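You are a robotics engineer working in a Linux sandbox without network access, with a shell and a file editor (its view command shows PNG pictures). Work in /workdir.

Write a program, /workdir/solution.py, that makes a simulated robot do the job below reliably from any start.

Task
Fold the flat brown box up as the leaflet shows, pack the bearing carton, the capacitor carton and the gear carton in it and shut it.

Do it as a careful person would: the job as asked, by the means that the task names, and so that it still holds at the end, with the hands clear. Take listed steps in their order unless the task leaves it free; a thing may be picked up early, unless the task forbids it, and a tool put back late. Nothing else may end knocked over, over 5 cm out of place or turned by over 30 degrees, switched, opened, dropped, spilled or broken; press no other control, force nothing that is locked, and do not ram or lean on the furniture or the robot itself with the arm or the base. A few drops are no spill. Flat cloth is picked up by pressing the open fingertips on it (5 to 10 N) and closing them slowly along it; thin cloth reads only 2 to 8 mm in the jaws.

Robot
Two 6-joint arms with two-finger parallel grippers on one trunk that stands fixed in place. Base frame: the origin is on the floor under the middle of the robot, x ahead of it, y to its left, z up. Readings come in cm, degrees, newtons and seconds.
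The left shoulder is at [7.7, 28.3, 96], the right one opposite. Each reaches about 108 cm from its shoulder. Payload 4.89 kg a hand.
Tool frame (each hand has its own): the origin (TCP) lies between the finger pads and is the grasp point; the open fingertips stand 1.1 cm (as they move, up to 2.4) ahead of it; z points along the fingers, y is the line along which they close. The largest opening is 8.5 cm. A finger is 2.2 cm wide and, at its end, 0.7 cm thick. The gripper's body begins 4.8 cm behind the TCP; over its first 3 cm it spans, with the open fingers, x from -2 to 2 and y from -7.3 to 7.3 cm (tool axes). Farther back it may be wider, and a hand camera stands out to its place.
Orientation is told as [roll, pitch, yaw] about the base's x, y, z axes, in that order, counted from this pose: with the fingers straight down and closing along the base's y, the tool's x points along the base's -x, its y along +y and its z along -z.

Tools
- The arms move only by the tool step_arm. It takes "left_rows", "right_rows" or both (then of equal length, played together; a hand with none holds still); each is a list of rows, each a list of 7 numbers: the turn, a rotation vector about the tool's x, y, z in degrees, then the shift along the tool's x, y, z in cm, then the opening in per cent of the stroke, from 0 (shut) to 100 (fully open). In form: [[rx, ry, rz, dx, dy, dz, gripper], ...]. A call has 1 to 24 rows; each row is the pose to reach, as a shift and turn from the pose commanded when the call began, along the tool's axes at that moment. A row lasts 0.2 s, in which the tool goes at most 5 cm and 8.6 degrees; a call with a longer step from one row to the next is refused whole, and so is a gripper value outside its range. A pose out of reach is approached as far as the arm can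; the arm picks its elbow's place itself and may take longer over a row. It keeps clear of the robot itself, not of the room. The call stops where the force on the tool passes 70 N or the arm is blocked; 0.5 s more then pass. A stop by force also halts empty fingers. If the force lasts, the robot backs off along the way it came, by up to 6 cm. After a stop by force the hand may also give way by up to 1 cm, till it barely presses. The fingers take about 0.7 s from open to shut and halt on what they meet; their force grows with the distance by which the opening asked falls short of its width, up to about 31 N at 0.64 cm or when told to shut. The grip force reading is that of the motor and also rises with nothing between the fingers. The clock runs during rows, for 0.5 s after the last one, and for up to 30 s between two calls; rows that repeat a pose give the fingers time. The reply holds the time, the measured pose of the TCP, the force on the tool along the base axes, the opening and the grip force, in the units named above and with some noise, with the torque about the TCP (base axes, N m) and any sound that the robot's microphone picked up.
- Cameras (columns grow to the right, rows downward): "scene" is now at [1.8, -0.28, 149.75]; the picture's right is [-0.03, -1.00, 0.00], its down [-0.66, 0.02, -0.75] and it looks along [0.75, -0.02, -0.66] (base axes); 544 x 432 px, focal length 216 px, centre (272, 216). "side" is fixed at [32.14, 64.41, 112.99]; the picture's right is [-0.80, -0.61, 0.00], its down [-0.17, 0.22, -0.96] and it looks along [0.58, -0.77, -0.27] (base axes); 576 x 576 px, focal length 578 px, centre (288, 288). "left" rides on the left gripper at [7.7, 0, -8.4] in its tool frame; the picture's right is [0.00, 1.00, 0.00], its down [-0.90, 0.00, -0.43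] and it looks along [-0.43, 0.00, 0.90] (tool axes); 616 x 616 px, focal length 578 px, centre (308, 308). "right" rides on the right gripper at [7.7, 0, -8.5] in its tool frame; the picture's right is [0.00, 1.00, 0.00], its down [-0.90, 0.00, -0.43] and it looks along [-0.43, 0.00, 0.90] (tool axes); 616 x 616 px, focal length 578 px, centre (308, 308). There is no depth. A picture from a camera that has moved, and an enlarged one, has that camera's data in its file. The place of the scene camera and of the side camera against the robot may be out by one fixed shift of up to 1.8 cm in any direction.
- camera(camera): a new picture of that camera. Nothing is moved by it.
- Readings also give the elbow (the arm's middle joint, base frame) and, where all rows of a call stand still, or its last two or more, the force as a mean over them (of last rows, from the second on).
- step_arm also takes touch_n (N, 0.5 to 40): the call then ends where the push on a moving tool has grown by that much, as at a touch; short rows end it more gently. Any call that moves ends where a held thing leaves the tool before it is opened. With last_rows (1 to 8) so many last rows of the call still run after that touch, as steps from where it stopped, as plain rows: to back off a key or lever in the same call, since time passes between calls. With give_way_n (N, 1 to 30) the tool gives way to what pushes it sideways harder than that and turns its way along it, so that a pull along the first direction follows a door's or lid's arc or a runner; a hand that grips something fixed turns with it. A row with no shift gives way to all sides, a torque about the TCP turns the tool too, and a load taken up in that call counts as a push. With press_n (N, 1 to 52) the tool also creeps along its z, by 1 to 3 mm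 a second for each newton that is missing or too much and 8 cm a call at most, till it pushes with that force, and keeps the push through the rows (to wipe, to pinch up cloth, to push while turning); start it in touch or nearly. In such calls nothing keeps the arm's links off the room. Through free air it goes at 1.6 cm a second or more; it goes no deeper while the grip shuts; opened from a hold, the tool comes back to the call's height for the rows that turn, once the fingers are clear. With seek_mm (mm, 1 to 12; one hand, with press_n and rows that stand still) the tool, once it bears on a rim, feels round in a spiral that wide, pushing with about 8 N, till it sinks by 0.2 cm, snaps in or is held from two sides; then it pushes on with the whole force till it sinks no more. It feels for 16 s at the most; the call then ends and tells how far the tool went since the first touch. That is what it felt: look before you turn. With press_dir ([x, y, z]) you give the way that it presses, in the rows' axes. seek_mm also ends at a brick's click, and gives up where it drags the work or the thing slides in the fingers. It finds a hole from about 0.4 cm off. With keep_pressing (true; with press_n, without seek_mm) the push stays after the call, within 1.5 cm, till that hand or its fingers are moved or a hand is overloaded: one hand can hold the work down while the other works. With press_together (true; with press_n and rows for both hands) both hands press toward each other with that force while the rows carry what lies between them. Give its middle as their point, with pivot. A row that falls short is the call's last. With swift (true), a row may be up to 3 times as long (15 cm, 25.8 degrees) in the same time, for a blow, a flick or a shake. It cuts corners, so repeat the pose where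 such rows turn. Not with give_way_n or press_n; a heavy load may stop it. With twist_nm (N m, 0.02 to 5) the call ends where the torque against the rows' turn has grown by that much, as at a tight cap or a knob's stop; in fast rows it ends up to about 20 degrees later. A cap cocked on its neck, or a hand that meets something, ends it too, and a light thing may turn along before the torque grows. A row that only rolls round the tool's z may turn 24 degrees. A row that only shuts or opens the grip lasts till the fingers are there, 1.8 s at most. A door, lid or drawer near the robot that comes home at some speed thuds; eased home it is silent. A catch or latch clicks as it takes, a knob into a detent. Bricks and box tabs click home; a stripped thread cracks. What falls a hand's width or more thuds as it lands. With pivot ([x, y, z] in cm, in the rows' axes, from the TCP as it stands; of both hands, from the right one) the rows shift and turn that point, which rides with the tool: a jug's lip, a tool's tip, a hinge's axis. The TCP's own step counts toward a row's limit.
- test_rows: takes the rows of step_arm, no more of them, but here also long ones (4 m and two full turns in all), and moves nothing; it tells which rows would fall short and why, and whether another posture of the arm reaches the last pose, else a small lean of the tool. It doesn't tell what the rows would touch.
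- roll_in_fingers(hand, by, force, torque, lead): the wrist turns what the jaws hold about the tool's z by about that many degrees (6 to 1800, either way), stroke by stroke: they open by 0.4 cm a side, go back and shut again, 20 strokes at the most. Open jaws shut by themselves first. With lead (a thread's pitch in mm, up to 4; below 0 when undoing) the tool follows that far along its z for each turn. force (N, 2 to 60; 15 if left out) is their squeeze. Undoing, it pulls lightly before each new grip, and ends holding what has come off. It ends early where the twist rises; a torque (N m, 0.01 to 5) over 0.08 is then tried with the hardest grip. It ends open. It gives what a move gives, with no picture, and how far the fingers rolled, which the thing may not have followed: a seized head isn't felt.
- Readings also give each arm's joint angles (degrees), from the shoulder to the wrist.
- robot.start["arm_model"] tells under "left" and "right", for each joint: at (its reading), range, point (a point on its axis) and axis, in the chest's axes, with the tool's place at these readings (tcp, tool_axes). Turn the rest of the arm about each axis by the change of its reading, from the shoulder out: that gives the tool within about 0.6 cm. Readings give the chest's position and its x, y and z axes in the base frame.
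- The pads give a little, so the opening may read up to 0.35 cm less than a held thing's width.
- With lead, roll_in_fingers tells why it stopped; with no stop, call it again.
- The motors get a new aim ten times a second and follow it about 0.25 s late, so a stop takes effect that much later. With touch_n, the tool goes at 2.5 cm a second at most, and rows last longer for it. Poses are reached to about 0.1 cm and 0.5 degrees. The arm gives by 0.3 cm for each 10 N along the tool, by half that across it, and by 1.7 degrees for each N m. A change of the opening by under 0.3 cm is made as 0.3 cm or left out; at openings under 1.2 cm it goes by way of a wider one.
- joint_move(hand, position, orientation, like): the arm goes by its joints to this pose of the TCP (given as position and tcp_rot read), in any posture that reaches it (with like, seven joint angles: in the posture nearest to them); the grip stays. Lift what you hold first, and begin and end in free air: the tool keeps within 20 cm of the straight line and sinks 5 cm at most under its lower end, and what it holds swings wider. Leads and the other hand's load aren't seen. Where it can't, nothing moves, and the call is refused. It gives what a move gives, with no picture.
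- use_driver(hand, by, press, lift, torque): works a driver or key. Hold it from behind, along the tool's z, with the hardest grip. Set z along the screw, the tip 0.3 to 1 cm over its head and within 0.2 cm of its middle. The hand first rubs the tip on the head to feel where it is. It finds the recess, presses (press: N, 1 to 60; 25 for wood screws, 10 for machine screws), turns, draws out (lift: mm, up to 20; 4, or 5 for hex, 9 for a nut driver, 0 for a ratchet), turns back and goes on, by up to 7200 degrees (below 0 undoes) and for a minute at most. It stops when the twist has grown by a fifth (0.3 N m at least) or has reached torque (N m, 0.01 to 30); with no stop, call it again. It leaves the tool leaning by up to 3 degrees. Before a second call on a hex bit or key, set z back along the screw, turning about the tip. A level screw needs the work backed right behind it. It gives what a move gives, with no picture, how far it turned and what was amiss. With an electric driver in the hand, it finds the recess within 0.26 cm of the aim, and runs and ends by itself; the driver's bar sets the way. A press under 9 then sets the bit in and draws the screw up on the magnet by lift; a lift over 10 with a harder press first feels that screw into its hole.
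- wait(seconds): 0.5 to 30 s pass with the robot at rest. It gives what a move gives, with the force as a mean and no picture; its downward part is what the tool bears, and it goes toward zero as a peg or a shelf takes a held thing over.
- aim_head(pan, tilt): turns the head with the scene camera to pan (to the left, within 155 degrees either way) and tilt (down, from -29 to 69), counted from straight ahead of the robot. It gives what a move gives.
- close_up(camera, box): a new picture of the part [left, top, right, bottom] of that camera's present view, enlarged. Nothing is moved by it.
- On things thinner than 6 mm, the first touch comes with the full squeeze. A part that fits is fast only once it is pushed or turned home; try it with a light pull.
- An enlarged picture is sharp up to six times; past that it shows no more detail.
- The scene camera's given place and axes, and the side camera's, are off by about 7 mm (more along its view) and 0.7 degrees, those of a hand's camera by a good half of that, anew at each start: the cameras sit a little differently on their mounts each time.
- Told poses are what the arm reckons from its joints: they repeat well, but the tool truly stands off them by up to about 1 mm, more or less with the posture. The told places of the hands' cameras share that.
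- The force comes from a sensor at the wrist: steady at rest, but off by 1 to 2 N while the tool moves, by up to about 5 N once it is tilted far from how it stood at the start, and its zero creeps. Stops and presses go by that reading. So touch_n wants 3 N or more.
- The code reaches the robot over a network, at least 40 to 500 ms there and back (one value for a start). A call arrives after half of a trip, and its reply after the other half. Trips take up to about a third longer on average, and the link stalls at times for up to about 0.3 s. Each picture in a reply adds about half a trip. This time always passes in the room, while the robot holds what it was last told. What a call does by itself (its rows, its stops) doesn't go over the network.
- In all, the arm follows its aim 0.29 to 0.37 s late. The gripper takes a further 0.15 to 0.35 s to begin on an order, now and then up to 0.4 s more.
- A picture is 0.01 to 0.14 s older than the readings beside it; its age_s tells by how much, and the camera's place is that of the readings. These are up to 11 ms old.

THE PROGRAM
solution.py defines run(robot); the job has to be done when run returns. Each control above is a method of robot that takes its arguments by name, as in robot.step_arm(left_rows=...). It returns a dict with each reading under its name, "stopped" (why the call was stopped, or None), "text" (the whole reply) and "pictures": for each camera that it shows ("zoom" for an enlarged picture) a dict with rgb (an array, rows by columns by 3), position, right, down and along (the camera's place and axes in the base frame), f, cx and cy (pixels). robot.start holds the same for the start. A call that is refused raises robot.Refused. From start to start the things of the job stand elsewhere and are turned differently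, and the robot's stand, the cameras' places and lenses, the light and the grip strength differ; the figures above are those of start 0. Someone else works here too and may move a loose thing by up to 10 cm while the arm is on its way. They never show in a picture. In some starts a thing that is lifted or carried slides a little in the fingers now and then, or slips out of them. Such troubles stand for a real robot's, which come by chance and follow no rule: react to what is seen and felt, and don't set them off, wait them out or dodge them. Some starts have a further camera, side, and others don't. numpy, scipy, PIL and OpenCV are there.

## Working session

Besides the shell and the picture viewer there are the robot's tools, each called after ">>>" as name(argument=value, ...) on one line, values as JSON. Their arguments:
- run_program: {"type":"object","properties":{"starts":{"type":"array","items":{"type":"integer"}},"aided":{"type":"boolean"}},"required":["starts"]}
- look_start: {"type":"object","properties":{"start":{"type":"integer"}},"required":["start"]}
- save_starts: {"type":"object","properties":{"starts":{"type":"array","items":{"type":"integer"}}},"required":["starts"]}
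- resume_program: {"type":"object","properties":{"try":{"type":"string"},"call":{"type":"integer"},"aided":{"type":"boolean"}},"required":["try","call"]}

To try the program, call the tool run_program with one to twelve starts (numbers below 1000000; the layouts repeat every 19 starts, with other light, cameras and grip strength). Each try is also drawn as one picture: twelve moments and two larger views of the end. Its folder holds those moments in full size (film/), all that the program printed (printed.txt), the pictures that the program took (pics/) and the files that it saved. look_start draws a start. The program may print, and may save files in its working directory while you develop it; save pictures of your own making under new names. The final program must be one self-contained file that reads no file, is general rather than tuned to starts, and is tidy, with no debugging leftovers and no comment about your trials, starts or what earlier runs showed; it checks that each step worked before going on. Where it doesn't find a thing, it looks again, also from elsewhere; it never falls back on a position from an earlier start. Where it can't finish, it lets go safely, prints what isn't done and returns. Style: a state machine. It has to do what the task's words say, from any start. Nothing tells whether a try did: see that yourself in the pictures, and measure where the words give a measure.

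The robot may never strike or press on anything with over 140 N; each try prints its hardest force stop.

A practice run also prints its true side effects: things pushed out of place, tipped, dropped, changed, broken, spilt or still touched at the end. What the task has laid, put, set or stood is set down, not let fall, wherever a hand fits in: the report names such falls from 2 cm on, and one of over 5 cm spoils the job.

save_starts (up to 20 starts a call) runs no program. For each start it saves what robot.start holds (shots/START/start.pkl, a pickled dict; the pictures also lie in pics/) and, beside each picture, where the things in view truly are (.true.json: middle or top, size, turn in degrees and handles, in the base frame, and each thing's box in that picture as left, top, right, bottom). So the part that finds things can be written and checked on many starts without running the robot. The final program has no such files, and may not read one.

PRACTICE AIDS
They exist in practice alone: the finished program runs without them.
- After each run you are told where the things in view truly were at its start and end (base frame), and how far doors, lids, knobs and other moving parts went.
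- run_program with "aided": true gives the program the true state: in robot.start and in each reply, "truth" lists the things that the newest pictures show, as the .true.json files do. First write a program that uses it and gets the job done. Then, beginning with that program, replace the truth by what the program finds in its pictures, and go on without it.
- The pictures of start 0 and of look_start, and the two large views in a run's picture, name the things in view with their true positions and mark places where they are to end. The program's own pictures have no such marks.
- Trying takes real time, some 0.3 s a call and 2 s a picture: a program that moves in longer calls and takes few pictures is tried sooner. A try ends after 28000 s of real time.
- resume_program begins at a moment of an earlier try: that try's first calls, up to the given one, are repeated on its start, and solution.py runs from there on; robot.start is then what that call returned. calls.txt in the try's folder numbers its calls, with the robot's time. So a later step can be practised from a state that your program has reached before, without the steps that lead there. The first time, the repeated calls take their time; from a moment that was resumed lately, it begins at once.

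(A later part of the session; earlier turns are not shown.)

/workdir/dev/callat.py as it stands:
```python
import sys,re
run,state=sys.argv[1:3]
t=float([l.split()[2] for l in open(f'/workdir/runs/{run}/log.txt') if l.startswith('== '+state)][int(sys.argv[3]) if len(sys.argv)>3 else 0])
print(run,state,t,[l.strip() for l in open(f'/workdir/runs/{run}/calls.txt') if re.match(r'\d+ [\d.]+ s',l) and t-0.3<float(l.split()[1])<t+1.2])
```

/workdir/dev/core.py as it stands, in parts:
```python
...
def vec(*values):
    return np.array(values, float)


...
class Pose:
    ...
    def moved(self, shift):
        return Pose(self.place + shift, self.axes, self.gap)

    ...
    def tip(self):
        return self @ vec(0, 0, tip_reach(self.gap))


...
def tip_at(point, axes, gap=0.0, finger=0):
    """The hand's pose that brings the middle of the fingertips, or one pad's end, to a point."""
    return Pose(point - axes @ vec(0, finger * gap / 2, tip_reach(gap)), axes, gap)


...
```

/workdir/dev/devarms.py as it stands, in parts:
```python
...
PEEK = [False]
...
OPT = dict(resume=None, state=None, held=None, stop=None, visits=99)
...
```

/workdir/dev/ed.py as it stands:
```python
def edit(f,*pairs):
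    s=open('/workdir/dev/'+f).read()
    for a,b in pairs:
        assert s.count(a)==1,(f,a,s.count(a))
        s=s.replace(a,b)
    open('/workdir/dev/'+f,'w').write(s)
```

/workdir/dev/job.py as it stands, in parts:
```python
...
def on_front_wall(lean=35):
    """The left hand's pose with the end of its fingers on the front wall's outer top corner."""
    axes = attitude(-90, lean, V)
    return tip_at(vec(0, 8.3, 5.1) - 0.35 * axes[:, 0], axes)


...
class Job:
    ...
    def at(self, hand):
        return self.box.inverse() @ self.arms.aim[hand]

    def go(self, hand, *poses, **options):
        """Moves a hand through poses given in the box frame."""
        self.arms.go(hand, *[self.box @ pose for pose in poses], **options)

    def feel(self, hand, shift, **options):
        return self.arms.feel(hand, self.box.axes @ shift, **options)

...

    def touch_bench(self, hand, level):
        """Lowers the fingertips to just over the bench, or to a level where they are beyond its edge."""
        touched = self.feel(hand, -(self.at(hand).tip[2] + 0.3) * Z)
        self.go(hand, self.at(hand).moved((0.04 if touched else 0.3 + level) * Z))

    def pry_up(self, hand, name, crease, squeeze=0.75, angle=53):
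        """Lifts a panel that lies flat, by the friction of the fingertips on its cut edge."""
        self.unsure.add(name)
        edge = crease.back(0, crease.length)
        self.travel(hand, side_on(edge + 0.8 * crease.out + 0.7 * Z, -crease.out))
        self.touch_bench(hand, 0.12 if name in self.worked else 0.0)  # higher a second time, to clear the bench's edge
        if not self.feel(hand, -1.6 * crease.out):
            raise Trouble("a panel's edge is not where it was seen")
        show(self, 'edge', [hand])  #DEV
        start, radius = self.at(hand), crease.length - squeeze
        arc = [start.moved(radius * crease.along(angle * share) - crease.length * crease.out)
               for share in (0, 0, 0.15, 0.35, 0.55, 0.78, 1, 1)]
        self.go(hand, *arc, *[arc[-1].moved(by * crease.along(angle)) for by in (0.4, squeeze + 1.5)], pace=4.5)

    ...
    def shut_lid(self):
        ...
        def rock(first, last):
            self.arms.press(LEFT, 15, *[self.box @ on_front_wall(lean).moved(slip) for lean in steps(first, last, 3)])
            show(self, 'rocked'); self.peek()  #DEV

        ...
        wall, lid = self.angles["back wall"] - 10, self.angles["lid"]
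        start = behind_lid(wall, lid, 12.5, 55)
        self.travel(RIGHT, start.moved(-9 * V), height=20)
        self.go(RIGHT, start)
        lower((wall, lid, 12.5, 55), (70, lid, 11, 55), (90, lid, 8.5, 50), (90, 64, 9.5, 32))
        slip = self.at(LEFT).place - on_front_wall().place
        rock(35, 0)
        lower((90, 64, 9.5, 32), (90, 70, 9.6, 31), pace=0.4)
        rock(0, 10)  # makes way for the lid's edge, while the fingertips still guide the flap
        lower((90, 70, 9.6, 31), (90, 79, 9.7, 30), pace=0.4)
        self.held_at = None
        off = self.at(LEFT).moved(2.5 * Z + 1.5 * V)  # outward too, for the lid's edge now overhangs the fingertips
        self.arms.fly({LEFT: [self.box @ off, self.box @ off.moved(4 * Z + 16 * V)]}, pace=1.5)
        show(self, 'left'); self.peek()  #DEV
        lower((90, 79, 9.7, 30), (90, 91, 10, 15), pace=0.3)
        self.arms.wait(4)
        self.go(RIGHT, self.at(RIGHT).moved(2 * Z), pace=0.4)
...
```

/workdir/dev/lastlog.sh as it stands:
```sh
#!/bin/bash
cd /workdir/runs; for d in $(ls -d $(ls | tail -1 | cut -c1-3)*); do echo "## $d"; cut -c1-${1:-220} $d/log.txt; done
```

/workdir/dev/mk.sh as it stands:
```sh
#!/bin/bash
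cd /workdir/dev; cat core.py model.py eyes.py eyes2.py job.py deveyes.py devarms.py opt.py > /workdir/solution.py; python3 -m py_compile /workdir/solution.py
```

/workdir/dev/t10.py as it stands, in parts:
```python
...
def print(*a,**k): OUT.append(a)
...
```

```bash
cd /workdir/runs; python - <<'EOF'
import re,glob
rows=[]
for f in sorted(glob.glob('0[345]*_start*/log.txt')):
    L=open(f).read().split('\n'); last=None
    for i,l in enumerate(L):
        m=re.match(r'\s+look#\d+ \[\s*([-\d.]+)\s+([-\d.]+)\s+([-\d.]+)\s*\]\s+([-\d.]+)',l)
        if l.startswith('edge'):
            e=re.search(r'tip\[(.*?)\] e\[(.*?)\] F\[(.*?)\]',l); tip,ee,F=[list(map(float,g.split())) for g in e.groups()]
            n=next((x for x in L[i+1:i+4] if 'look#' in x),None)
            if n and last:
                m2=re.match(r'\s+look#\d+ \[\s*([-\d.]+)\s+([-\d.]+)\s+([-\d.]+)\s*\]\s+([-\d.]+)',n)
                a=re.search(r' (ns|fs|iw|flap|nwg|fwg)=([-\d]+)',n[n.index(' q'):])
                kind='ns' if tip[0]<-14 else 'fs' if tip[0]>14 else 'iw' if tip[1]>17 else 'flap' if tip[1]<-30 else 'nwg' if tip[0]<0 else 'fwg'
                a=re.search(r' '+kind+r'=([-\d]+)',n)
                rows.append((kind,f[:12],last[0],tip[2]+last[2]-76,F,float(m2[1])-last[0],float(m2[2])-last[1],int(a[1]) if a else None))
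        if m: last=[float(g) for g in m.groups()]
import numpy as np
for kind in ('ns','fs','iw','flap','nwg','fwg'):
    R=[r for r in rows if r[0]==kind and r[7] is not None]
    print(kind,len(R),'fails',sum(r[7]<11 for r in R),'slide',np.round(np.mean([[r[5],r[6]] for r in R],0),2),np.round(np.std([[r[5],r[6]] for r in R],0),2),'angles',np.percentile([r[7] for r in R],[0,10,50,100]))
for r in sorted([r for r in rows if r[0]=='ns'],key=lambda r:r[2]): print(r[1],f'x{r[2]:.1f} z{r[3]:.2f} F{r[4]} slide {r[5]:.2f} {r[6]:.2f} -> {r[7]}')
for r in rows:
    if r[0]!='ns' and r[7] is not None and r[7]<13: print(r)
EOF
```

```text
ns 36 fails 3 slide [ 0.48 -0.02] [0.04 0.02] angles [-1. 16. 18. 20.]
fs 33 fails 0 slide [-0.32  0.02] [0.04 0.03] angles [17.  17.2 18.  20. ]
iw 33 fails 0 slide [ 0.03 -0.14] [0.03 0.03] angles [13. 20. 22. 26.]
flap 33 fails 0 slide [ 0.06 -0.  ] [0.06 0.05] angles [19. 22. 25. 30.]
nwg 39 fails 6 slide [ 0.19 -0.05] [0.05 0.05] angles [ 6.   7.8 18.  22. ]
fwg 33 fails 0 slide [-0.12 -0.08] [0.03 0.02] angles [13. 14. 16. 19.]
050_start233 x53.1 z0.10 F[-0.0, 0.2, 0.1] slide 0.39 0.01 -> 20
033_start5/l x53.9 z-0.12 F[-0.5, 0.2, 0.1] slide 0.45 0.00 -> 17
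045_start214 x54.0 z0.09 F[-0.3, 0.2, -0.2] slide 0.41 -0.03 -> 20
050_start227 x58.4 z0.06 F[-0.5, 0.1, -0.3] slide 0.50 0.03 -> 17
033_start9/l x59.2 z0.02 F[-0.3, 0.1, 0.2] slide 0.48 -0.04 -> 19
033_start11/ x59.2 z0.01 F[-0.1, 0.3, 1.0] slide 0.47 -0.03 -> 17
045_start213 x59.3 z0.10 F[-0.1, -0.1, -0.4] slide 0.51 0.00 -> 16
045_start218 x59.3 z-0.04 F[-0.4, -0.5, 0.2] slide 0.50 -0.01 -> 18
045_start220 x59.4 z-0.09 F[-0.3, -0.0, 0.2] slide 0.45 -0.02 -> 18
045_start217 x64.0 z0.02 F[-0.3, 0.6, -0.8] slide 0.52 -0.07 -> 17
033_start8/l x64.1 z0.06 F[-0.4, -0.4, 0.4] slide 0.47 0.00 -> 17
033_start6/l x64.1 z-0.02 F[0.1, 1.1, 0.0] slide 0.47 -0.03 -> 18
045_start216 x64.1 z-0.02 F[0.1, 0.1, 0.1] slide 0.52 -0.06 -> 17
045_start221 x64.2 z0.02 F[-0.1, 0.1, 0.1] slide 0.41 -0.01 -> 19
045_start215 x64.3 z-0.07 F[-3.8, 0.8, 0.6] slide 0.47 0.00 -> 18
033_start7/l x64.7 z0.04 F[0.6, 0.11, -0.2] slide 0.49 -0.05 -> 18
050_start231 x67.8 z0.12 F[-3.1, 0.91, 0.2] slide 0.47 0.04 -> 17
050_start225 x67.9 z0.00 F[-0.3, 0.4, -1.1] slide 0.48 -0.03 -> 18
050_start223 x68.0 z0.08 F[-2.4, 0.31, -0.3] slide 0.49 0.00 -> 19
050_start248 x68.2 z0.05 F[-2.8, 0.2, -0.2] slide 0.42 -0.01 -> 17
045_start212 x68.8 z0.06 F[0.1, 0.4, -0.1] slide 0.51 -0.02 -> 18
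033_start10/ x68.9 z0.05 F[-1.6, -0.4, 1.2] slide 0.48 0.00 -> 18
033_start3/l x69.0 z0.07 F[-0.6, -0.5, 0.9] slide 0.52 -0.01 -> 17
045_start229 x69.2 z-0.02 F[-1.9, 0.9, -0.1] slide 0.54 -0.02 -> 17
033_start1/l x69.3 z0.08 F[-0.4, 0.7, -0.3] slide 0.56 -0.06 -> 16
045_start219 x69.4 z0.05 F[-0.3, 0.4, 0.0] slide 0.51 -0.03 -> 17
050_start226 x72.3 z0.02 F[-0.6, 0.8, -0.5] slide 0.49 -0.03 -> 18
050_start230 x72.3 z-0.07 F[-2.3, -0.5, -0.1] slide 0.52 -0.03 -> 18
050_start224 x72.3 z0.04 F[0.1, -0.7, 0.4] slide 0.55 -0.05 -> -1
050_start222 x72.4 z0.03 F[0.3, -0.0, -0.3] slide 0.43 0.00 -> 19
045_start211 x72.4 z0.04 F[-3.4, -0.31, 0.1] slide 0.50 0.00 -> 18
050_start224 x72.5 z0.24 F[-2.68, -0.94, 0.3] slide 0.45 -0.01 -> 0
033_start2/l x72.6 z-0.03 F[0.1, 0.1, 0.6] slide 0.49 -0.04 -> 17
050_start224 x72.6 z0.20 F[-2.3, -0.25, 1.2] slide 0.49 0.03 -> 18
050_start228 x72.7 z0.12 F[-2.7, 0.38, 0.5] slide 0.55 0.00 -> 1
050_start228 x72.8 z0.17 F[-3.1, 0.05, -1.3] slide 0.45 0.00 -> 18
('nwg', '045_start229', 69.78, -0.009999999999990905, [-2.02, -0.54, -1.6], 0.12000000000000455, -0.010000000000001563, 6)
('nwg', '045_start229', 69.68, -0.06999999999999318, [-1.9, -0.03, -1.6], 0.1699999999999875, 0.05000000000000071, 6)
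('nwg', '045_start229', 69.71, -0.029999999999986926, [-1.99, 0.2, -1.4], 0.10999999999999943, 0.05999999999999872, 8)
('nwg', '045_start229', 69.69, -0.05999999999998806, [-2.19, 0.31, -2.0], 0.09000000000000341, 0.030000000000001137, 8)
('nwg', '045_start229', 69.68, -0.1799999999999926, [-1.61, -0.12, -1.9], 0.09999999999999432, 0.060000000000002274, 7)
('nwg', '045_start229', 69.66, -0.029999999999986926, [-2.0, 0.11, -1.7], 0.07000000000000739, 0.030000000000001137, 7)
```

```bash
cd /workdir/runs; sed -n '/== shut_lid/,$p' 050_start231/log.txt | cut -c1-260; echo; sed -n '/== shut_lid/,$p' 050_start230/log.txt | cut -c1-260; cd ../dev; python callat.py 050_start224 fold_sides; python callat.py 050_start228 fold_sides; python callat.py 050_start231 shut_lid
```

```text
== shut_lid 706.2
     look#40 [68.41 15.57 76.1 ] 1.3 err[ 0.01 -0.03  0.1 ] -0.43 q0.27 0.28 nfe=97/90  0.3s
lowered t=746.2 | l tip[0.11 8.3  4.81] e[ 0.09  0.26 -0.27] F[ 2.73  1.44 20.3 ] g0.0 | r tip[-0.32  0.94  9.76] e[-0.31 -0.01  0.1 ] F[-1.12 -0.97 -1.7 ] g0.0
     >  box[ 0.09 -0.07  0.  ] yaw 2.0 tilt 0 nS=90 nFE=90 fFE=90 FW=90 WT=92 IW=87 BW=91 LID=63 FLAP=59 nW=90 fW=91 unseen:fS,nBE,fBE bear[-4.62 -0.16  1.4 ] 2 t0 capa[ 0.39 -0.08  1.5 ] 1 t0 gear[ 5.09 -0.19  1.3 ] 1 t0
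rocked t=749.7 | l tip[0.12 8.36 5.03] e[0.09 0.36 0.17] F[-2.41  8.46 27.3 ] g0.0 | r tip[-0.34  0.85  9.85] e[-0.33 -0.09  0.19] F[-1.66 -2.46 -0.1 ] g0.0
     >  box[ 0.09 -0.07  0.  ] yaw 2.0 tilt 0 nS=90 nFE=90 fFE=90 FW=91 WT=92 IW=87 BW=91 LID=62 FLAP=92 nW=90 fW=91 unseen:fS,nBE,fBE bear[-4.62 -0.16  1.4 ] 2 t0 capa[ 0.39 -0.18  1.5 ] 1 t0 gear[ 5.09 -0.19  1.3 ] 1 t0
lowered t=751.9 | l tip[0.13 8.35 5.04] e[0.1  0.34 0.18] F[-1.68  9.74 24.2 ] g0.0 | r tip[-0.38  1.65  9.04] e[-0.37 -0.08  0.1 ] F[-0.74 -1.88 -0.7 ] g0.0
     >  box[ 0.09 -0.07  0.  ] yaw 2.0 tilt 0 nS=90 nFE=90 fFE=90 FW=91 WT=92 IW=87 BW=91 LID=69 FLAP=96 nW=90 fW=91 unseen:fS,nBE,fBE bear[-4.62 -0.16  1.4 ] 2 t0 capa[ 0.39 -0.18  1.5 ] 1 t0 gear[ 5.09 -0.19  1.3 ] 1 t0
rocked t=753.8 | l tip[0.11 8.32 4.98] e[0.08 0.3  0.05] F[ 2.94  5.93 12.8 ] g0.0 | r tip[-0.33  1.71  9.02] e[-0.32 -0.01  0.08] F[-2.32 -1.05 -0.8 ] g0.0
     >  box[ 0.09 -0.07  0.  ] yaw 2.0 tilt 0 nS=90 nFE=90 fFE=90 FW=91 WT=92 IW=87 BW=90 LID=69 FLAP=92 nW=90 fW=91 unseen:fS,nBE,fBE bear[-4.62 -0.16  1.4 ] 2 t0 capa[ 0.39 -0.18  1.5 ] 1 t0 gear[ 5.09 -0.19  1.3 ] 1 t0
lowered t=756.0 | l tip[0.1  8.31 4.98] e[0.07 0.29 0.05] F[ 3.72  5.32 13.1 ] g0.0 | r tip[-0.28  2.12  8.07] e[-0.27 -0.13  0.57] F[-3.84 -6.01  7.2 ] g0.0
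     >  box[ 0.09 -0.07  0.  ] yaw 2.0 tilt 0 nS=90 fS=90 nFE=90 fFE=90 FW=91 WT=92 IW=87 LID=75 FLAP=97 nW=90 fW=91 unseen:nBE,fBE,BW bear[-4.62 -0.16  1.4 ] 2 t0 capa[ 0.39 -0.18  1.5 ] 1 t0 gear[ 5.09 -0.19  1.3 ] 1 t0
left t=759.5 | l tip[ 0.05 25.53 10.81] e[0. 0. 0.] F[ 1.08 -0.72 -0.8 ] g0.0 | r tip[-0.29  2.2   8.06] e[-0.28 -0.06  0.56] F[-1.48 -3.67  7.5 ] g0.0
     >  box[ 0.09 -0.07  0.  ] yaw 2.0 tilt 0 nS=90 fS=90 nFE=90 fFE=90 FW=89 WT=92 IW=87 LID=75 FLAP=94 nW=90 fW=91 unseen:nBE,fBE,BW bear[-4.62 -0.16  1.4 ] 2 t0 capa[ 0.39 -0.08  1.5 ] 1 t0 gear[ 5.19 -0.19  1.3 ] 1 t0
Trouble with shutting the lid: the right arm was stopped (stopped in row 6 (right hand): the force on the tool changed by as much as was asked; the commanded pose now lies on the row's line, as far along as the tool got).
== recover 761.6
     look#41 [68.49 15.61 76.1 ] 1.6 err[-0.01  0.01  0.1 ] -0.12 q0.27 0.29 bw=49 lid=45/43 flap=61/60 nfe=97/90  7.1s
== shut_lid 771.1
     look#42 [68.46 15.57 76.1 ] 1.5 err[-0.04 -0.03  0.1 ] -0.18 q0.21 0.22 nfe=97/90  0.2s
lowered t=807.3 | l tip[0.18 8.15 4.91] e[ 0.14  0.12 -0.31] F[ 1.03  1.27 21.9 ] g0.0 | r tip[-0.18  1.01  9.59] e[-0.17  0.06 -0.07] F[-1.4  -0.16 -2.  ] g0.0
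     >  box[ 0.04 -0.07  0.  ] yaw 2.0 tilt 0 nS=90 nFE=90 fFE=90 FW=90 WT=92 IW=87 BW=89 LID=66 FLAP=60 nW=90 fW=90 unseen:fS,nBE,fBE bear[-4.56 -0.15  1.4 ] 2 t0 capa[ 0.44 -0.08  1.5 ] 1 t0 gear[ 5.14 -0.2   1.3 ] 1 t0
rocked t=810.9 | l tip[0.21 8.15 5.05] e[0.16 0.17 0.05] F[-2.19  8.06 27.1 ] g0.0 | r tip[-0.11  0.93  9.69] e[-0.11 -0.01  0.03] F[-1.04 -1.57  0.2 ] g0.0
     >  box[ 0.04 -0.07  0.  ] yaw 2.0 tilt 0 nS=90 nFE=90 fFE=90 FW=91 WT=92 IW=87 BW=89 LID=65 FLAP=94 nW=90 fW=90 unseen:fS,nBE,fBE bear[-4.56 -0.15  1.4 ] 2 t0 capa[ 0.44 -0.08  1.5 ] 1 t0 gear[ 5.14 -0.2   1.3 ] 1 t0
lowered t=813.1 | l tip[0.21 8.14 5.05] e[0.16 0.15 0.05] F[-1.4   7.74 24.4 ] g0.0 | r tip[-0.16  1.69  8.9 ] e[-0.15 -0.02 -0.03] F[-0.94 -1.68 -0.4 ] g0.0
     >  box[ 0.04 -0.07  0.  ] yaw 2.0 tilt 0 nS=90 nFE=90 fFE=91 FW=91 WT=92 IW=87 BW=90 LID=69 FLAP=99 nW=90 fW=90 unseen:fS,nBE,fBE bear[-4.56 -0.15  1.4 ] 2 t0 capa[ 0.44 -0.18  1.5 ] 1 t0 gear[ 5.14 -0.2   1.3 ] 1 t0
rocked t=815.0 | l tip[0.19 8.14 5.02] e[ 0.14  0.14 -0.05] F[ 3.83  4.7  13.2 ] g0.0 | r tip[-0.17  1.71  8.85] e[-0.16 -0.   -0.08] F[-2.14 -1.54 -0.6 ] g0.0
     >  box[ 0.04 -0.07  0.  ] yaw 2.0 tilt 0 nS=90 nFE=90 fFE=91 FW=91 WT=92 IW=87 BW=90 LID=70 FLAP=96 nW=90 fW=90 unseen:fS,nBE,fBE bear[-4.56 -0.15  1.4 ] 2 t0 capa[ 0.44 -0.18  1.5 ] 1 t0 gear[ 5.14 -0.2   1.3 ] 1 t0
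lowered t=817.2 | l tip[0.19 8.13 5.01] e[ 0.14  0.14 -0.06] F[ 2.53  5.04 15.3 ] g0.0 | r tip[-0.13  2.3   7.49] e[-0.13  0.04 -0.01] F[-1.53 -1.16 -0.4 ] g0.0
     >  box[ 0.04 -0.07  0.  ] yaw 2.0 tilt 0 nS=90 fS=90 nFE=90 fFE=91 FW=90 WT=92 IW=87 LID=79 FLAP=98 nW=90 fW=90 unseen:nBE,fBE,BW bear[-4.56 -0.15  1.4 ] 2 t0 capa[ 0.44 -0.18  1.5 ] 1 t0 gear[ 5.14 -0.2   1.3 ] 1 t0
left t=820.8 | l tip[-0.02 25.46 10.65] e[0. 0. 0.] F[ 1.38 -0.74 -0.8 ] g0.0 | r tip[-0.07  2.29  7.43] e[-0.07  0.03 -0.07] F[-2.01 -0.35 -1.  ] g0.0
     >  box[ 0.04 -0.07  0.  ] yaw 2.0 tilt 0 nS=90 fS=90 nFE=90 fFE=90 FW=89 WT=92 IW=87 LID=80 FLAP=95 nW=90 fW=90 unseen:nBE,fBE,BW bear[-4.56 -0.15  1.4 ] 2 t0 capa[ 0.44 -0.18  1.5 ] 1 t0 gear[ 5.14 -0.2   1.3 ] 1 t0
lowered t=824.1 | l tip[-0.01 25.46 10.64] e[ 0.01 -0.   -0.01] F[ 1.58 -0.84 -1.  ] g0.0 | r tip[-0.09  2.9   5.16] e[-0.08  0.02 -0.06] F[-0.6  -0.08  0.2 ] g0.0
     >  box[ 0.04 -0.07  0.  ] yaw 2.0 tilt 0 nS=90 fS=90 nFE=90 fFE=90 FW=89 WT=92 IW=87 LID=94 FLAP=86 nW=90 fW=90 unseen:nBE,fBE,BW bear[-4.56 -0.15  1.4 ] 2 t0 capa[ 0.44 -0.18  1.5 ] 1 t0 gear[ 5.14 -0.2   1.3 ] 1 t0
     look#43 [68.6  15.38 76.1 ] 1.5 err[ 0.1  -0.12  0.1 ] -0.27 q0.26 0.31 lid=93/94 nfe=97/90 nbe=94/89 nwg=69/90 fwg=68/90  5.9s
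== withdraw 832.6
The box is folded, packed and shut.

== shut_lid 728.4
     look#40 [72.75 15.84 76.02] 0.9 err[-0.15  0.04  0.02] 0.25 q0.31 0.31 nfe=96/90  0.3s
lowered t=770.4 | l tip[0.17 8.24 4.78] e[ 0.12  0.2  -0.32] F[-1.53  4.82 21.1 ] g0.0 | r tip[0.24 0.95 9.93] e[ 0.23 -0.01  0.26] F[-0.62 -1.29  1.8 ] g0.0
     >  box[ 0.15 -0.14  0.08] yaw 1.0 tilt 0 fS=89 nFE=90 fFE=90 FW=90 WT=90 IW=89 BW=91 LID=62 FLAP=60 nW=90 fW=92 unseen:nS,nBE,fBE bear[-4.66 -0.26  1.48] 1 t0 capa[ 0.54 -0.24  1.58] 1 t0 gear[ 5.44 -0.32  1.38] 1 t0
rocked t=774.2 | l tip[0.15 8.31 5.  ] e[0.09 0.32 0.11] F[-1.06  9.32 27.7 ] g0.0 | r tip[ 0.24  0.86 10.  ] e[ 0.23 -0.09  0.34] F[-0.44 -2.59  3.8 ] g0.0
     >  box[ 0.15 -0.14  0.08] yaw 1.0 tilt 0 fS=89 nFE=90 fFE=90 FW=91 WT=90 IW=89 BW=91 LID=62 FLAP=91 nW=90 fW=92 unseen:nS,nBE,fBE bear[-4.66 -0.26  1.48] 1 t0 capa[ 0.54 -0.34  1.58] 1 t0 gear[ 5.44 -0.32  1.38] 1 t0
lowered t=776.5 | l tip[0.16 8.29 5.01] e[0.11 0.28 0.12] F[-0.93 11.32 26.5 ] g0.0 | r tip[0.23 1.66 9.27] e[ 0.23 -0.08  0.32] F[ 0.86 -2.71  2.9 ] g0.0
     >  box[ 0.15 -0.14  0.08] yaw 1.0 tilt 0 fS=89 nFE=90 fFE=90 FW=91 WT=90 IW=89 BW=91 LID=68 FLAP=96 nW=90 fW=92 unseen:nS,nBE,fBE bear[-4.66 -0.26  1.48] 1 t0 capa[ 0.54 -0.34  1.58] 1 t0 gear[ 5.44 -0.32  1.38] 1 t0
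rocked t=778.7 | l tip[0.15 8.19 4.93] e[ 0.1   0.18 -0.02] F[ 2.69  5.86 13.2 ] g0.0 | r tip[0.27 1.73 9.23] e[ 0.27 -0.01  0.28] F[ 0.38 -1.41  2.3 ] g0.0
     >  box[ 0.15 -0.14  0.08] yaw 1.0 tilt 0 fS=89 nFE=90 fFE=90 FW=91 WT=90 IW=89 BW=90 LID=68 FLAP=93 nW=90 fW=92 unseen:nS,nBE,fBE bear[-4.66 -0.26  1.48] 1 t0 capa[ 0.54 -0.34  1.58] 1 t0 gear[ 5.44 -0.32  1.38] 1 t0
lowered t=781.1 | l tip[0.14 8.17 4.93] e[ 0.09  0.16 -0.02] F[ 2.09  5.57 13.6 ] g0.0 | r tip[0.26 2.29 7.72] e[0.26 0.02 0.21] F[-0.1  0.   1.9] g0.0
     >  box[ 0.15 -0.14  0.08] yaw 1.0 tilt 0 nS=89 fS=89 nFE=90 fFE=90 FW=91 WT=90 IW=89 LID=80 FLAP=95 nW=90 fW=92 unseen:nBE,fBE,BW bear[-4.66 -0.26  1.48] 1 t0 capa[ 0.54 -0.34  1.58] 1 t0 gear[ 5.44 -0.42  1.38] 1 t0
left t=784.8 | l tip[-0.09 25.39 10.84] e[0. 0. 0.] F[ 0.69 -0.91 -0.2 ] g0.0 | r tip[0.3  2.26 7.74] e[ 0.3  -0.01  0.23] F[-0.11 -0.5   2.6 ] g0.0
     >  box[ 0.15 -0.14  0.08] yaw 1.0 tilt 0 nS=89 fS=89 nFE=90 fFE=90 FW=89 WT=90 IW=89 LID=82 FLAP=92 nW=90 fW=92 unseen:nBE,fBE,BW bear[-4.66 -0.26  1.48] 1 t0 capa[ 0.54 -0.34  1.58] 1 t0 gear[ 5.44 -0.42  1.38] 1 t0
lowered t=789.3 | l tip[-0.07 25.38 10.83] e[ 0.02 -0.01 -0.01] F[ 0.68 -1.01 -0.5 ] g0.0 | r tip[0.29 2.95 5.43] e[0.28 0.07 0.21] F[ 0.09 -0.8   0.5 ] g0.0
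     >  box[ 0.15 -0.14  0.08] yaw 1.0 tilt 0 nS=89 fS=89 nFE=90 fFE=90 FW=89 WT=90 IW=89 LID=92 FLAP=87 nW=90 fW=92 unseen:nBE,fBE,BW bear[-4.66 -0.26  1.48] 1 t0 capa[ 0.54 -0.34  1.58] 1 t0 gear[ 5.44 -0.42  1.38] 1 t0
     look#41 [72.8  15.7  76.02] 0.9 err[-0.1   0.    0.02] 0.23 q0.26 0.36 lid=93/92 nfe=96/90 nwg=107/90 fwg=64/92  6.4s
== withdraw 798.3
The box is folded, packed and shut.
050_start224 fold_sides 47.2 ['28 47.2 s step_arm', '29 47.4 s close_up', '30 47.8 s camera']
050_start228 fold_sides 51.0 ['28 51.0 s step_arm', '29 51.3 s close_up', '30 51.8 s camera']
050_start231 shut_lid 706.2 ['296 706.2 s step_arm', '297 706.3 s close_up', '298 706.5 s camera', '299 706.9 s camera']
```

```bash
cd /workdir/runs; python - <<'EOF'
import re,glob,numpy as np
for f in sorted(glob.glob('04[5-9]_start*/log.txt')+glob.glob('05*_start*/log.txt')):
    s=open(f).read()
    for part in s.split('== shut_lid')[1:]:
        L=part.split('\n'); o=[]
        for i,l in enumerate(L):
            if l.startswith('=='): break
            if l.startswith(('lowered','rocked')) and 'box[' in L[i+1]:
                t=[list(map(float,g.split())) for g in re.findall(r'tip\[(.*?)\]',l)]; F=[list(map(float,g.split())) for g in re.findall(r'F\[(.*?)\]',l)]
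                b=list(map(float,re.search(r'box\[(.*?)\]',L[i+1])[1].split()))
                lid=re.search(r'LID=(\d+)',L[i+1]); fl=re.search(r'FLAP=(\d+)',L[i+1])
                o.append(f"{t[0][1]-b[1]:.2f}/{lid[1] if lid else '?'}/{fl[1] if fl else '?'}/{F[1][2]:.0f}" if t[0][1]<10 else f"end {lid[1] if lid else '?'}")
        print(f[:12],*o)
EOF
```

```text
045_start211 8.13/64/58/2 8.12/78/102/6 end 94
045_start212 8.54/64/61/1 8.57/74/95/11 end 94
045_start213 8.13/63/60/0 8.10/77/102/2 end 94
045_start214 8.00/64/58/-0
045_start215 8.24/64/59/0 8.25/77/99/2 end 94
045_start216 8.31/63/59/1 8.33/76/98/2 end 94
045_start217 8.20/62/59/1 8.20/76/100/2 end 93
045_start218 8.01/63/57/0 7.99/77/103/2 end 94
045_start219 8.14/64/57/1 8.12/77/102/3 end 94
045_start220 8.20/63/59/-0 8.28/76/100/1 end 94
045_start221 8.37/62/58/0 8.39/75/98/2 end 93
046_start214 8.02/63/58/-0
046_start214
047_start214 7.96/63/58/-1 7.93/63/100/2 7.91/69/104/1 7.92/69/101/0 7.92/78/105/2
047_start214 8.19/85/91/-2 8.10/86/93/-2 8.19/86/93/-2 8.20/85/92/-2 8.20/85/92/-2 end 94
048_start214 7.97/63/58/-1 7.93/63/100/1 7.92/68/104/1 7.94/69/100/1 7.93/78/105/2 end 94
050_start222 8.26/64/58/2 8.30/62/95/4 8.29/69/99/3 8.27/69/96/3 8.26/79/98/3 end 94
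050_start223 8.27/62/58/0 8.29/62/95/2 8.27/68/99/2 8.23/68/95/2 8.23/77/100/2 end 92
050_start224 8.10/63/59/1 8.10/62/96/3 8.08/68/100/3 8.17/69/97/3 8.17/78/100/3 end 93
050_start225 8.27/64/58/4 8.31/63/94/4 8.30/69/98/4 8.34/69/95/4 8.33/78/98/4 end 93
050_start226 8.11/64/59/1 8.11/63/97/3 8.10/69/101/2 8.08/69/98/2 8.07/79/101/3 end 94
050_start227 8.19/62/59/-1 8.22/62/95/1 8.21/68/99/1 8.16/68/95/0 8.15/77/99/0 end 92
050_start228 8.25/63/60/1 8.26/62/94/3 8.24/68/99/2 8.22/69/95/2 8.22/78/99/2 end 93
050_start230 8.38/62/60/2 8.45/62/91/4 8.43/68/96/3 8.33/68/93/2 8.31/80/95/2 end 92
050_start231 8.37/63/59/-2 8.43/62/92/-0 8.42/69/96/-1 8.39/69/92/-1 8.38/75/97/7
050_start231 8.22/66/60/-2 8.22/65/94/0 8.21/69/99/-0 8.21/70/96/-1 8.20/79/98/-0 end 94
050_start233 8.20/62/59/2 8.18/62/95/4 8.17/68/100/3 8.09/68/96/3 8.08/77/101/3 end 92
050_start248 8.38/64/59/-1 8.42/64/94/1 8.40/70/97/1 8.37/70/96/1 8.36/79/97/1 end 94
```

```bash
cd /workdir/dev; python - <<'EOF'
from ed import edit
edit('job.py',
('''    return tip_at(vec(0, 8.3, 5.1) - 0.35 * axes[:, 0], axes)
''','''    return tip_at(vec(0, 8.3, 5.1) - 0.55 * axes[:, 0], axes)
'''),
('''    def touch_bench(self, hand, level):
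        """Lowers the fingertips to just over the bench, or to a level where they are beyond its edge."""
        touched = self.feel(hand, -(self.at(hand).tip[2] + 0.3) * Z)
        self.go(hand, self.at(hand).moved((0.04 if touched else 0.3 + level) * Z))
''','''    def lower_beside(self, hand, edge):
        """Lowers the fingertips by a panel's edge to just over the bench, or deeper where the panel stands out over it."""
        if self.feel(hand, -(self.at(hand).tip[2] + 0.4) * Z):
            self.go(hand, self.at(hand).moved(0.04 * Z))
        elif (self.box @ edge)[0] > self.bench_edge - 1.6:
            self.go(hand, self.at(hand).moved(0.45 * Z))
'''),
('''        self.touch_bench(hand, 0.12 if name in self.worked else 0.0)  # higher a second time, to clear the bench's edge
''','''        self.lower_beside(hand, edge)
'''),
('''        rock(0, 10)  # makes way''','''        rock(0, 12)  # makes way'''))
EOF
cat > opt.py <<'EOF'
PEEK[0]='scene'
OPT.update(resume='050_start224', stop='fold_front_ears', visits=3)
EOF
./mk.sh
```

```text
(no output)
```

>>> resume_program(try="050_start224", call=30, aided=true)

```text
start 224: the program ran to its end; ended at 186 s after 40 calls; force stops 0; side effects: spares box is still touched; picture: runs/054_start224/film.png
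truly, at the start (base frame, cm): flat brown box middle [76.6, 14.7, 76.1], turned 175.0 degrees; bearing carton middle [97.2, 15.8, 77.2], turned -76.0 degrees; flat brown box inside top [76.6, 14.6, 76.3], turned 175.0 degrees; capacitor carton middle [97.7, 5.0, 77.3], turned -100.0 degrees; gear carton middle [97.0, -8.2, 77.1], turned -103.0 degrees; flat brown box right lid wing middle [64.6, -5.2, 76.1], turned to 0.0 degrees (shut 90.0, open 0.0); flat brown box lid flap middle [73.7, -15.3, 76.1], turned to 0.0 degrees (shut 90.0, open 0.0); flat brown box right front ear middle [66.6, 26.5, 76.1], turned to -0.0 degrees (shut 90.0, open 0.0); flat brown box lid middle [74.6, -5.8, 76.1], turned to 0.0 degrees (shut 90.0, open 0.0); flat brown box right back ear middle [64.6, 5.3, 76.1], turned to 0.0 degrees (shut 90.0, open 0.0); flat brown box right side middle [65.6, 15.8, 76.1], turned to 0.0 degrees (shut 90.0, open 0.0); flat brown box inner wall middle [78.1, 30.7, 76.1], turned to 0.0 degrees (shut 90.0, open 0.0); flat brown box wall top middle [77.8, 28.0, 76.1], turned to -0.0 degrees (shut 90.0, open 0.0); flat brown box front wall middle [77.6, 25.3, 76.1], turned to -0.0 degrees (shut 90.0, open 0.0); flat brown box back wall middle [75.6, 4.2, 76.1], turned to -0.0 degrees (shut 90.0, open 0.0); flat brown box left lid wing middle [84.6, -7.0, 76.1], turned to 0.0 degrees (shut 90.0, open 0.0)
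truly, at the end (base frame, cm): flat brown box middle [72.5, 16.5, 76.1], turned 180.0 degrees; bearing carton middle [97.2, 15.8, 77.2], turned -76.0 degrees; flat brown box inside top [72.5, 16.4, 76.3], turned 180.0 degrees; capacitor carton middle [97.7, 5.0, 77.3], turned -100.0 degrees; gear carton middle [97.0, -8.2, 77.1], turned -103.0 degrees; flat brown box back wall middle [72.5, 6.0, 76.2], turned to 0.3 degrees (shut 90.0, open 0.0); flat brown box right side middle [63.8, 16.6, 78.6], turned to 87.4 degrees (shut 90.0, open 0.0); flat brown box left side middle [81.3, 16.5, 78.6], turned to 86.8 degrees (shut 90.0, open 0.0); flat brown box right back ear middle [63.1, 6.1, 78.5], turned to -13.1 degrees (shut 90.0, open 0.0); flat brown box left back ear middle [81.8, 6.1, 78.5], turned to -12.0 degrees (shut 90.0, open 0.0); flat brown box front wall middle [72.5, 27.1, 76.2], turned to 0.2 degrees (shut 90.0, open 0.0); flat brown box lid middle [72.5, -4.1, 76.2], turned to -0.3 degrees (shut 90.0, open 0.0); flat brown box right front ear middle [63.1, 27.2, 78.5], turned to -13.1 degrees (shut 90.0, open 0.0); flat brown box wall top middle [72.6, 29.9, 76.2], turned to -0.0 degrees (shut 90.0, open 0.0); flat brown box left front ear middle [81.9, 27.2, 78.5], turned to -12.0 degrees (shut 90.0, open 0.0); flat brown box right lid wing middle [62.4, -4.4, 76.2], turned to -0.0 degrees (shut 90.0, open 0.0)
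truly, parts that move: flat brown box right lid wing turns from 90 (shut) to 0 (open) degrees: 0 at the start, 0 to 0 on the way, -0 at the end; flat brown box lid flap turns from 90 (shut) to 0 (open) degrees: 0 at the start, 0 to 0 on the way, -0 at the end; flat brown box right front ear turns from 90 (shut) to 0 (open) degrees: -0 at the start, -27.9 to 0.1 on the way, -13.1 at the end; flat brown box lid turns from 90 (shut) to 0 (open) degrees: 0 at the start, -0.3 to 0 on the way, -0.3 at the end; flat brown box right back ear turns from 90 (shut) to 0 (open) degrees: 0 at the start, -27.9 to 0.3 on the way, -13.1 at the end; flat brown box right side turns from 90 (shut) to 0 (open) degrees: 0 at the start, 0 to 146.5 on the way, 87.4 at the end; flat brown box inner wall turns from 90 (shut) to 0 (open) degrees: 0 at the start, 0 to 0 on the way, -0 at the end; flat brown box wall top turns from 90 (shut) to 0 (open) degrees: -0 at the start, -0 to -0 on the way, -0 at the end
```

```bash
cd /workdir/dev; ./lastlog.sh 200
```

```text
## 054_start224
resumed fold_sides 47.2 47.8
== fold_sides 47.8
edge t=72.2 | l tip[-14.44   0.88  -0.38] e[ 0.   -0.11  0.02] F[-0.8 -0.9  0.5] g0.0
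     look#0 [72.82 16.54 76.02] -0.8 err[-0.08  0.04  0.02] 0.32 q0.43 0.49 ns=18/19  0.6s
swept t=114.6 | l tip[-6.82  0.88  2.16] e[-0.07 -0.12  0.33] F[-7.19 -0.26  8.63] g0.0
     >  box[ 0.18 -0.04  0.08] yaw -1.0 tilt 0 nS=146 nFE=-28 nBE=-28 unseen:FLAP,nW,fW
     look#1 [72.83 16.54 76.02] -0.9 err[-0.07  0.04  0.02] 0.23 q0.49 0.50 ns=88/88 nfe=-13/-13 nbe=-13/-13  3.2s
edge t=136.7 | l tip[14.6   0.99  0.05] e[-0.   -0.01  0.01] F[ 2.01 -0.77  0.6 ] g0.0
     look#2 [72.44 16.53 76.02] -0.2 err[-0.16  0.03  0.02] 0.31 q0.41 0.52 fs=18/19  0.6s
swept t=179.7 | l tip[7.03 0.87 2.22] e[ 0.26 -0.13  0.39] F[7.55 0.21 8.33] g0.0
     >  box[ 0.06 -0.03  0.08] yaw 0.0 tilt 0 nS=87 fS=145 nFE=-13 fFE=-26 nBE=-13 fBE=-26 unseen:FLAP,nW,fW
     look#3 [72.38 16.54 76.02] 0.0 err[-0.12  0.04  0.02] 0.07 q0.49 0.49 fs=86/87 ffe=-13/-12 fbe=-11/-12  3.9s
== fold_front_ears 185.0
```

```bash
cd /workdir/dev; cat > opt.py <<'EOF'
PEEK[0]='scene'
OPT.update(resume='050_start231', stop='withdraw', visits=2)
EOF
./mk.sh; python callat.py 045_start214 shut_lid; python callat.py 045_start212 shut_lid; python callat.py 050_start228 fold_lid_edges
```

```text
045_start214 shut_lid 705.4 ['313 705.4 s step_arm', '314 705.5 s close_up', '315 705.6 s camera', '316 705.9 s camera']
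045_start212 shut_lid 843.5 ['312 843.5 s step_arm', '313 844.0 s close_up', '314 844.6 s camera']
050_start228 fold_lid_edges 466.6 ['171 466.6 s step_arm', '172 467.0 s close_up', '173 467.5 s camera']
```

>>> resume_program(try="050_start231", call=299, aided=true)

```text
start 231: the program ran to its end; ended at 774 s after 33 calls; force stops 0; side effects: none; picture: runs/055_start231/film.png
truly, at the start (base frame, cm): flat brown box middle [72.8, -3.0, 76.1], turned -174.0 degrees; bearing carton middle [95.7, 5.2, 77.2], turned -106.0 degrees; flat brown box inside top [72.8, -3.1, 76.3], turned -174.0 degrees; capacitor carton middle [95.2, -3.1, 77.3], turned -92.0 degrees; gear carton middle [92.6, -11.7, 77.1], turned -83.0 degrees; flat brown box right lid wing middle [65.0, -24.8, 76.1], turned to 0.0 degrees (shut 90.0, open 0.0); flat brown box inner wall middle [71.2, 13.0, 76.1], turned to 0.0 degrees (shut 90.0, open 0.0); flat brown box right back ear middle [62.9, -14.6, 76.1], turned to 0.0 degrees (shut 90.0, open 0.0); flat brown box right front ear middle [60.7, 6.6, 76.1], turned to -0.0 degrees (shut 90.0, open 0.0); flat brown box wall top middle [71.4, 10.3, 76.1], turned to -0.0 degrees (shut 90.0, open 0.0); flat brown box front wall middle [71.7, 7.6, 76.1], turned to -0.0 degrees (shut 90.0, open 0.0); flat brown box right side middle [61.8, -4.1, 76.1], turned to 0.0 degrees (shut 90.0, open 0.0); flat brown box lid middle [74.9, -23.5, 76.1], turned to 0.0 degrees (shut 90.0, open 0.0); flat brown box back wall middle [73.9, -13.5, 76.1], turned to -0.0 degrees (shut 90.0, open 0.0); flat brown box lid flap middle [75.9, -33.0, 76.1], turned to 0.0 degrees (shut 90.0, open 0.0); flat brown box left front ear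 middle [82.7, 8.9, 76.1], turned to -0.0 degrees (shut 90.0, open 0.0)
truly, at the end (base frame, cm): flat brown box middle [68.5, 15.5, 76.1], turned -178.0 degrees; bearing carton middle [63.8, 15.3, 77.5], turned -88.0 degrees; flat brown box inside top [68.5, 15.3, 76.3], turned -178.0 degrees; capacitor carton middle [68.8, 15.4, 77.6], turned -89.0 degrees; gear carton middle [73.5, 15.5, 77.4], turned -89.0 degrees; flat brown box wall top middle [68.3, 23.3, 80.9], turned to 92.1 degrees (shut 90.0, open 0.0); flat brown box lid middle [68.5, 14.8, 80.7], turned to 94.1 degrees (shut 90.0, open 0.0); flat brown box front wall middle [68.2, 23.6, 78.6], turned to 89.4 degrees (shut 90.0, open 0.0); flat brown box inner wall middle [68.3, 22.9, 78.6], turned to 87.0 degrees (shut 90.0, open 0.0); flat brown box lid flap middle [68.3, 22.5, 78.6], turned to 85.5 degrees (shut 90.0, open 0.0); flat brown box left front ear middle [74.0, 23.5, 78.6], turned to 89.6 degrees (shut 90.0, open 0.0); flat brown box right front ear middle [62.5, 23.1, 78.6], turned to 89.6 degrees (shut 90.0, open 0.0); flat brown box back wall middle [68.7, 7.2, 78.6], turned to 87.5 degrees (shut 90.0, open 0.0); flat brown box right lid wing middle [60.3, 14.8, 78.9], turned to 89.5 degrees (shut 90.0, open 0.0); flat brown box left lid wing middle [76.7, 15.2, 78.9], turned to 90.6 degrees (shut 90.0, open 0.0); flat brown box right back ear middle [62.7, 7.5, 78.6], turned to 89.4 degrees (shut 90.0, open 0.0)
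truly, parts that move: flat brown box right lid wing turns from 90 (shut) to 0 (open) degrees: 0 at the start, 0 to 161.4 on the way, 89.5 at the end; flat brown box inner wall turns from 90 (shut) to 0 (open) degrees: 0 at the start, 0 to 120.9 on the way, 87 at the end; flat brown box right back ear turns from 90 (shut) to 0 (open) degrees: 0 at the start, -28.6 to 164.9 on the way, 89.4 at the end; flat brown box right front ear turns from 90 (shut) to 0 (open) degrees: -0 at the start, -28.7 to 164.3 on the way, 89.6 at the end; flat brown box wall top turns from 90 (shut) to 0 (open) degrees: -0 at the start, -0 to 95 on the way, 92.1 at the end; flat brown box front wall turns from 90 (shut) to 0 (open) degrees: -0 at the start, -0 to 90.6 on the way, 89.4 at the end; flat brown box right side turns from 90 (shut) to 0 (open) degrees: 0 at the start, 0 to 146.9 on the way, 89.5 at the end; flat brown box lid turns from 90 (shut) to 0 (open) degrees: 0 at the start, -0.4 to 94.1 on the way, 94.1 at the end
```

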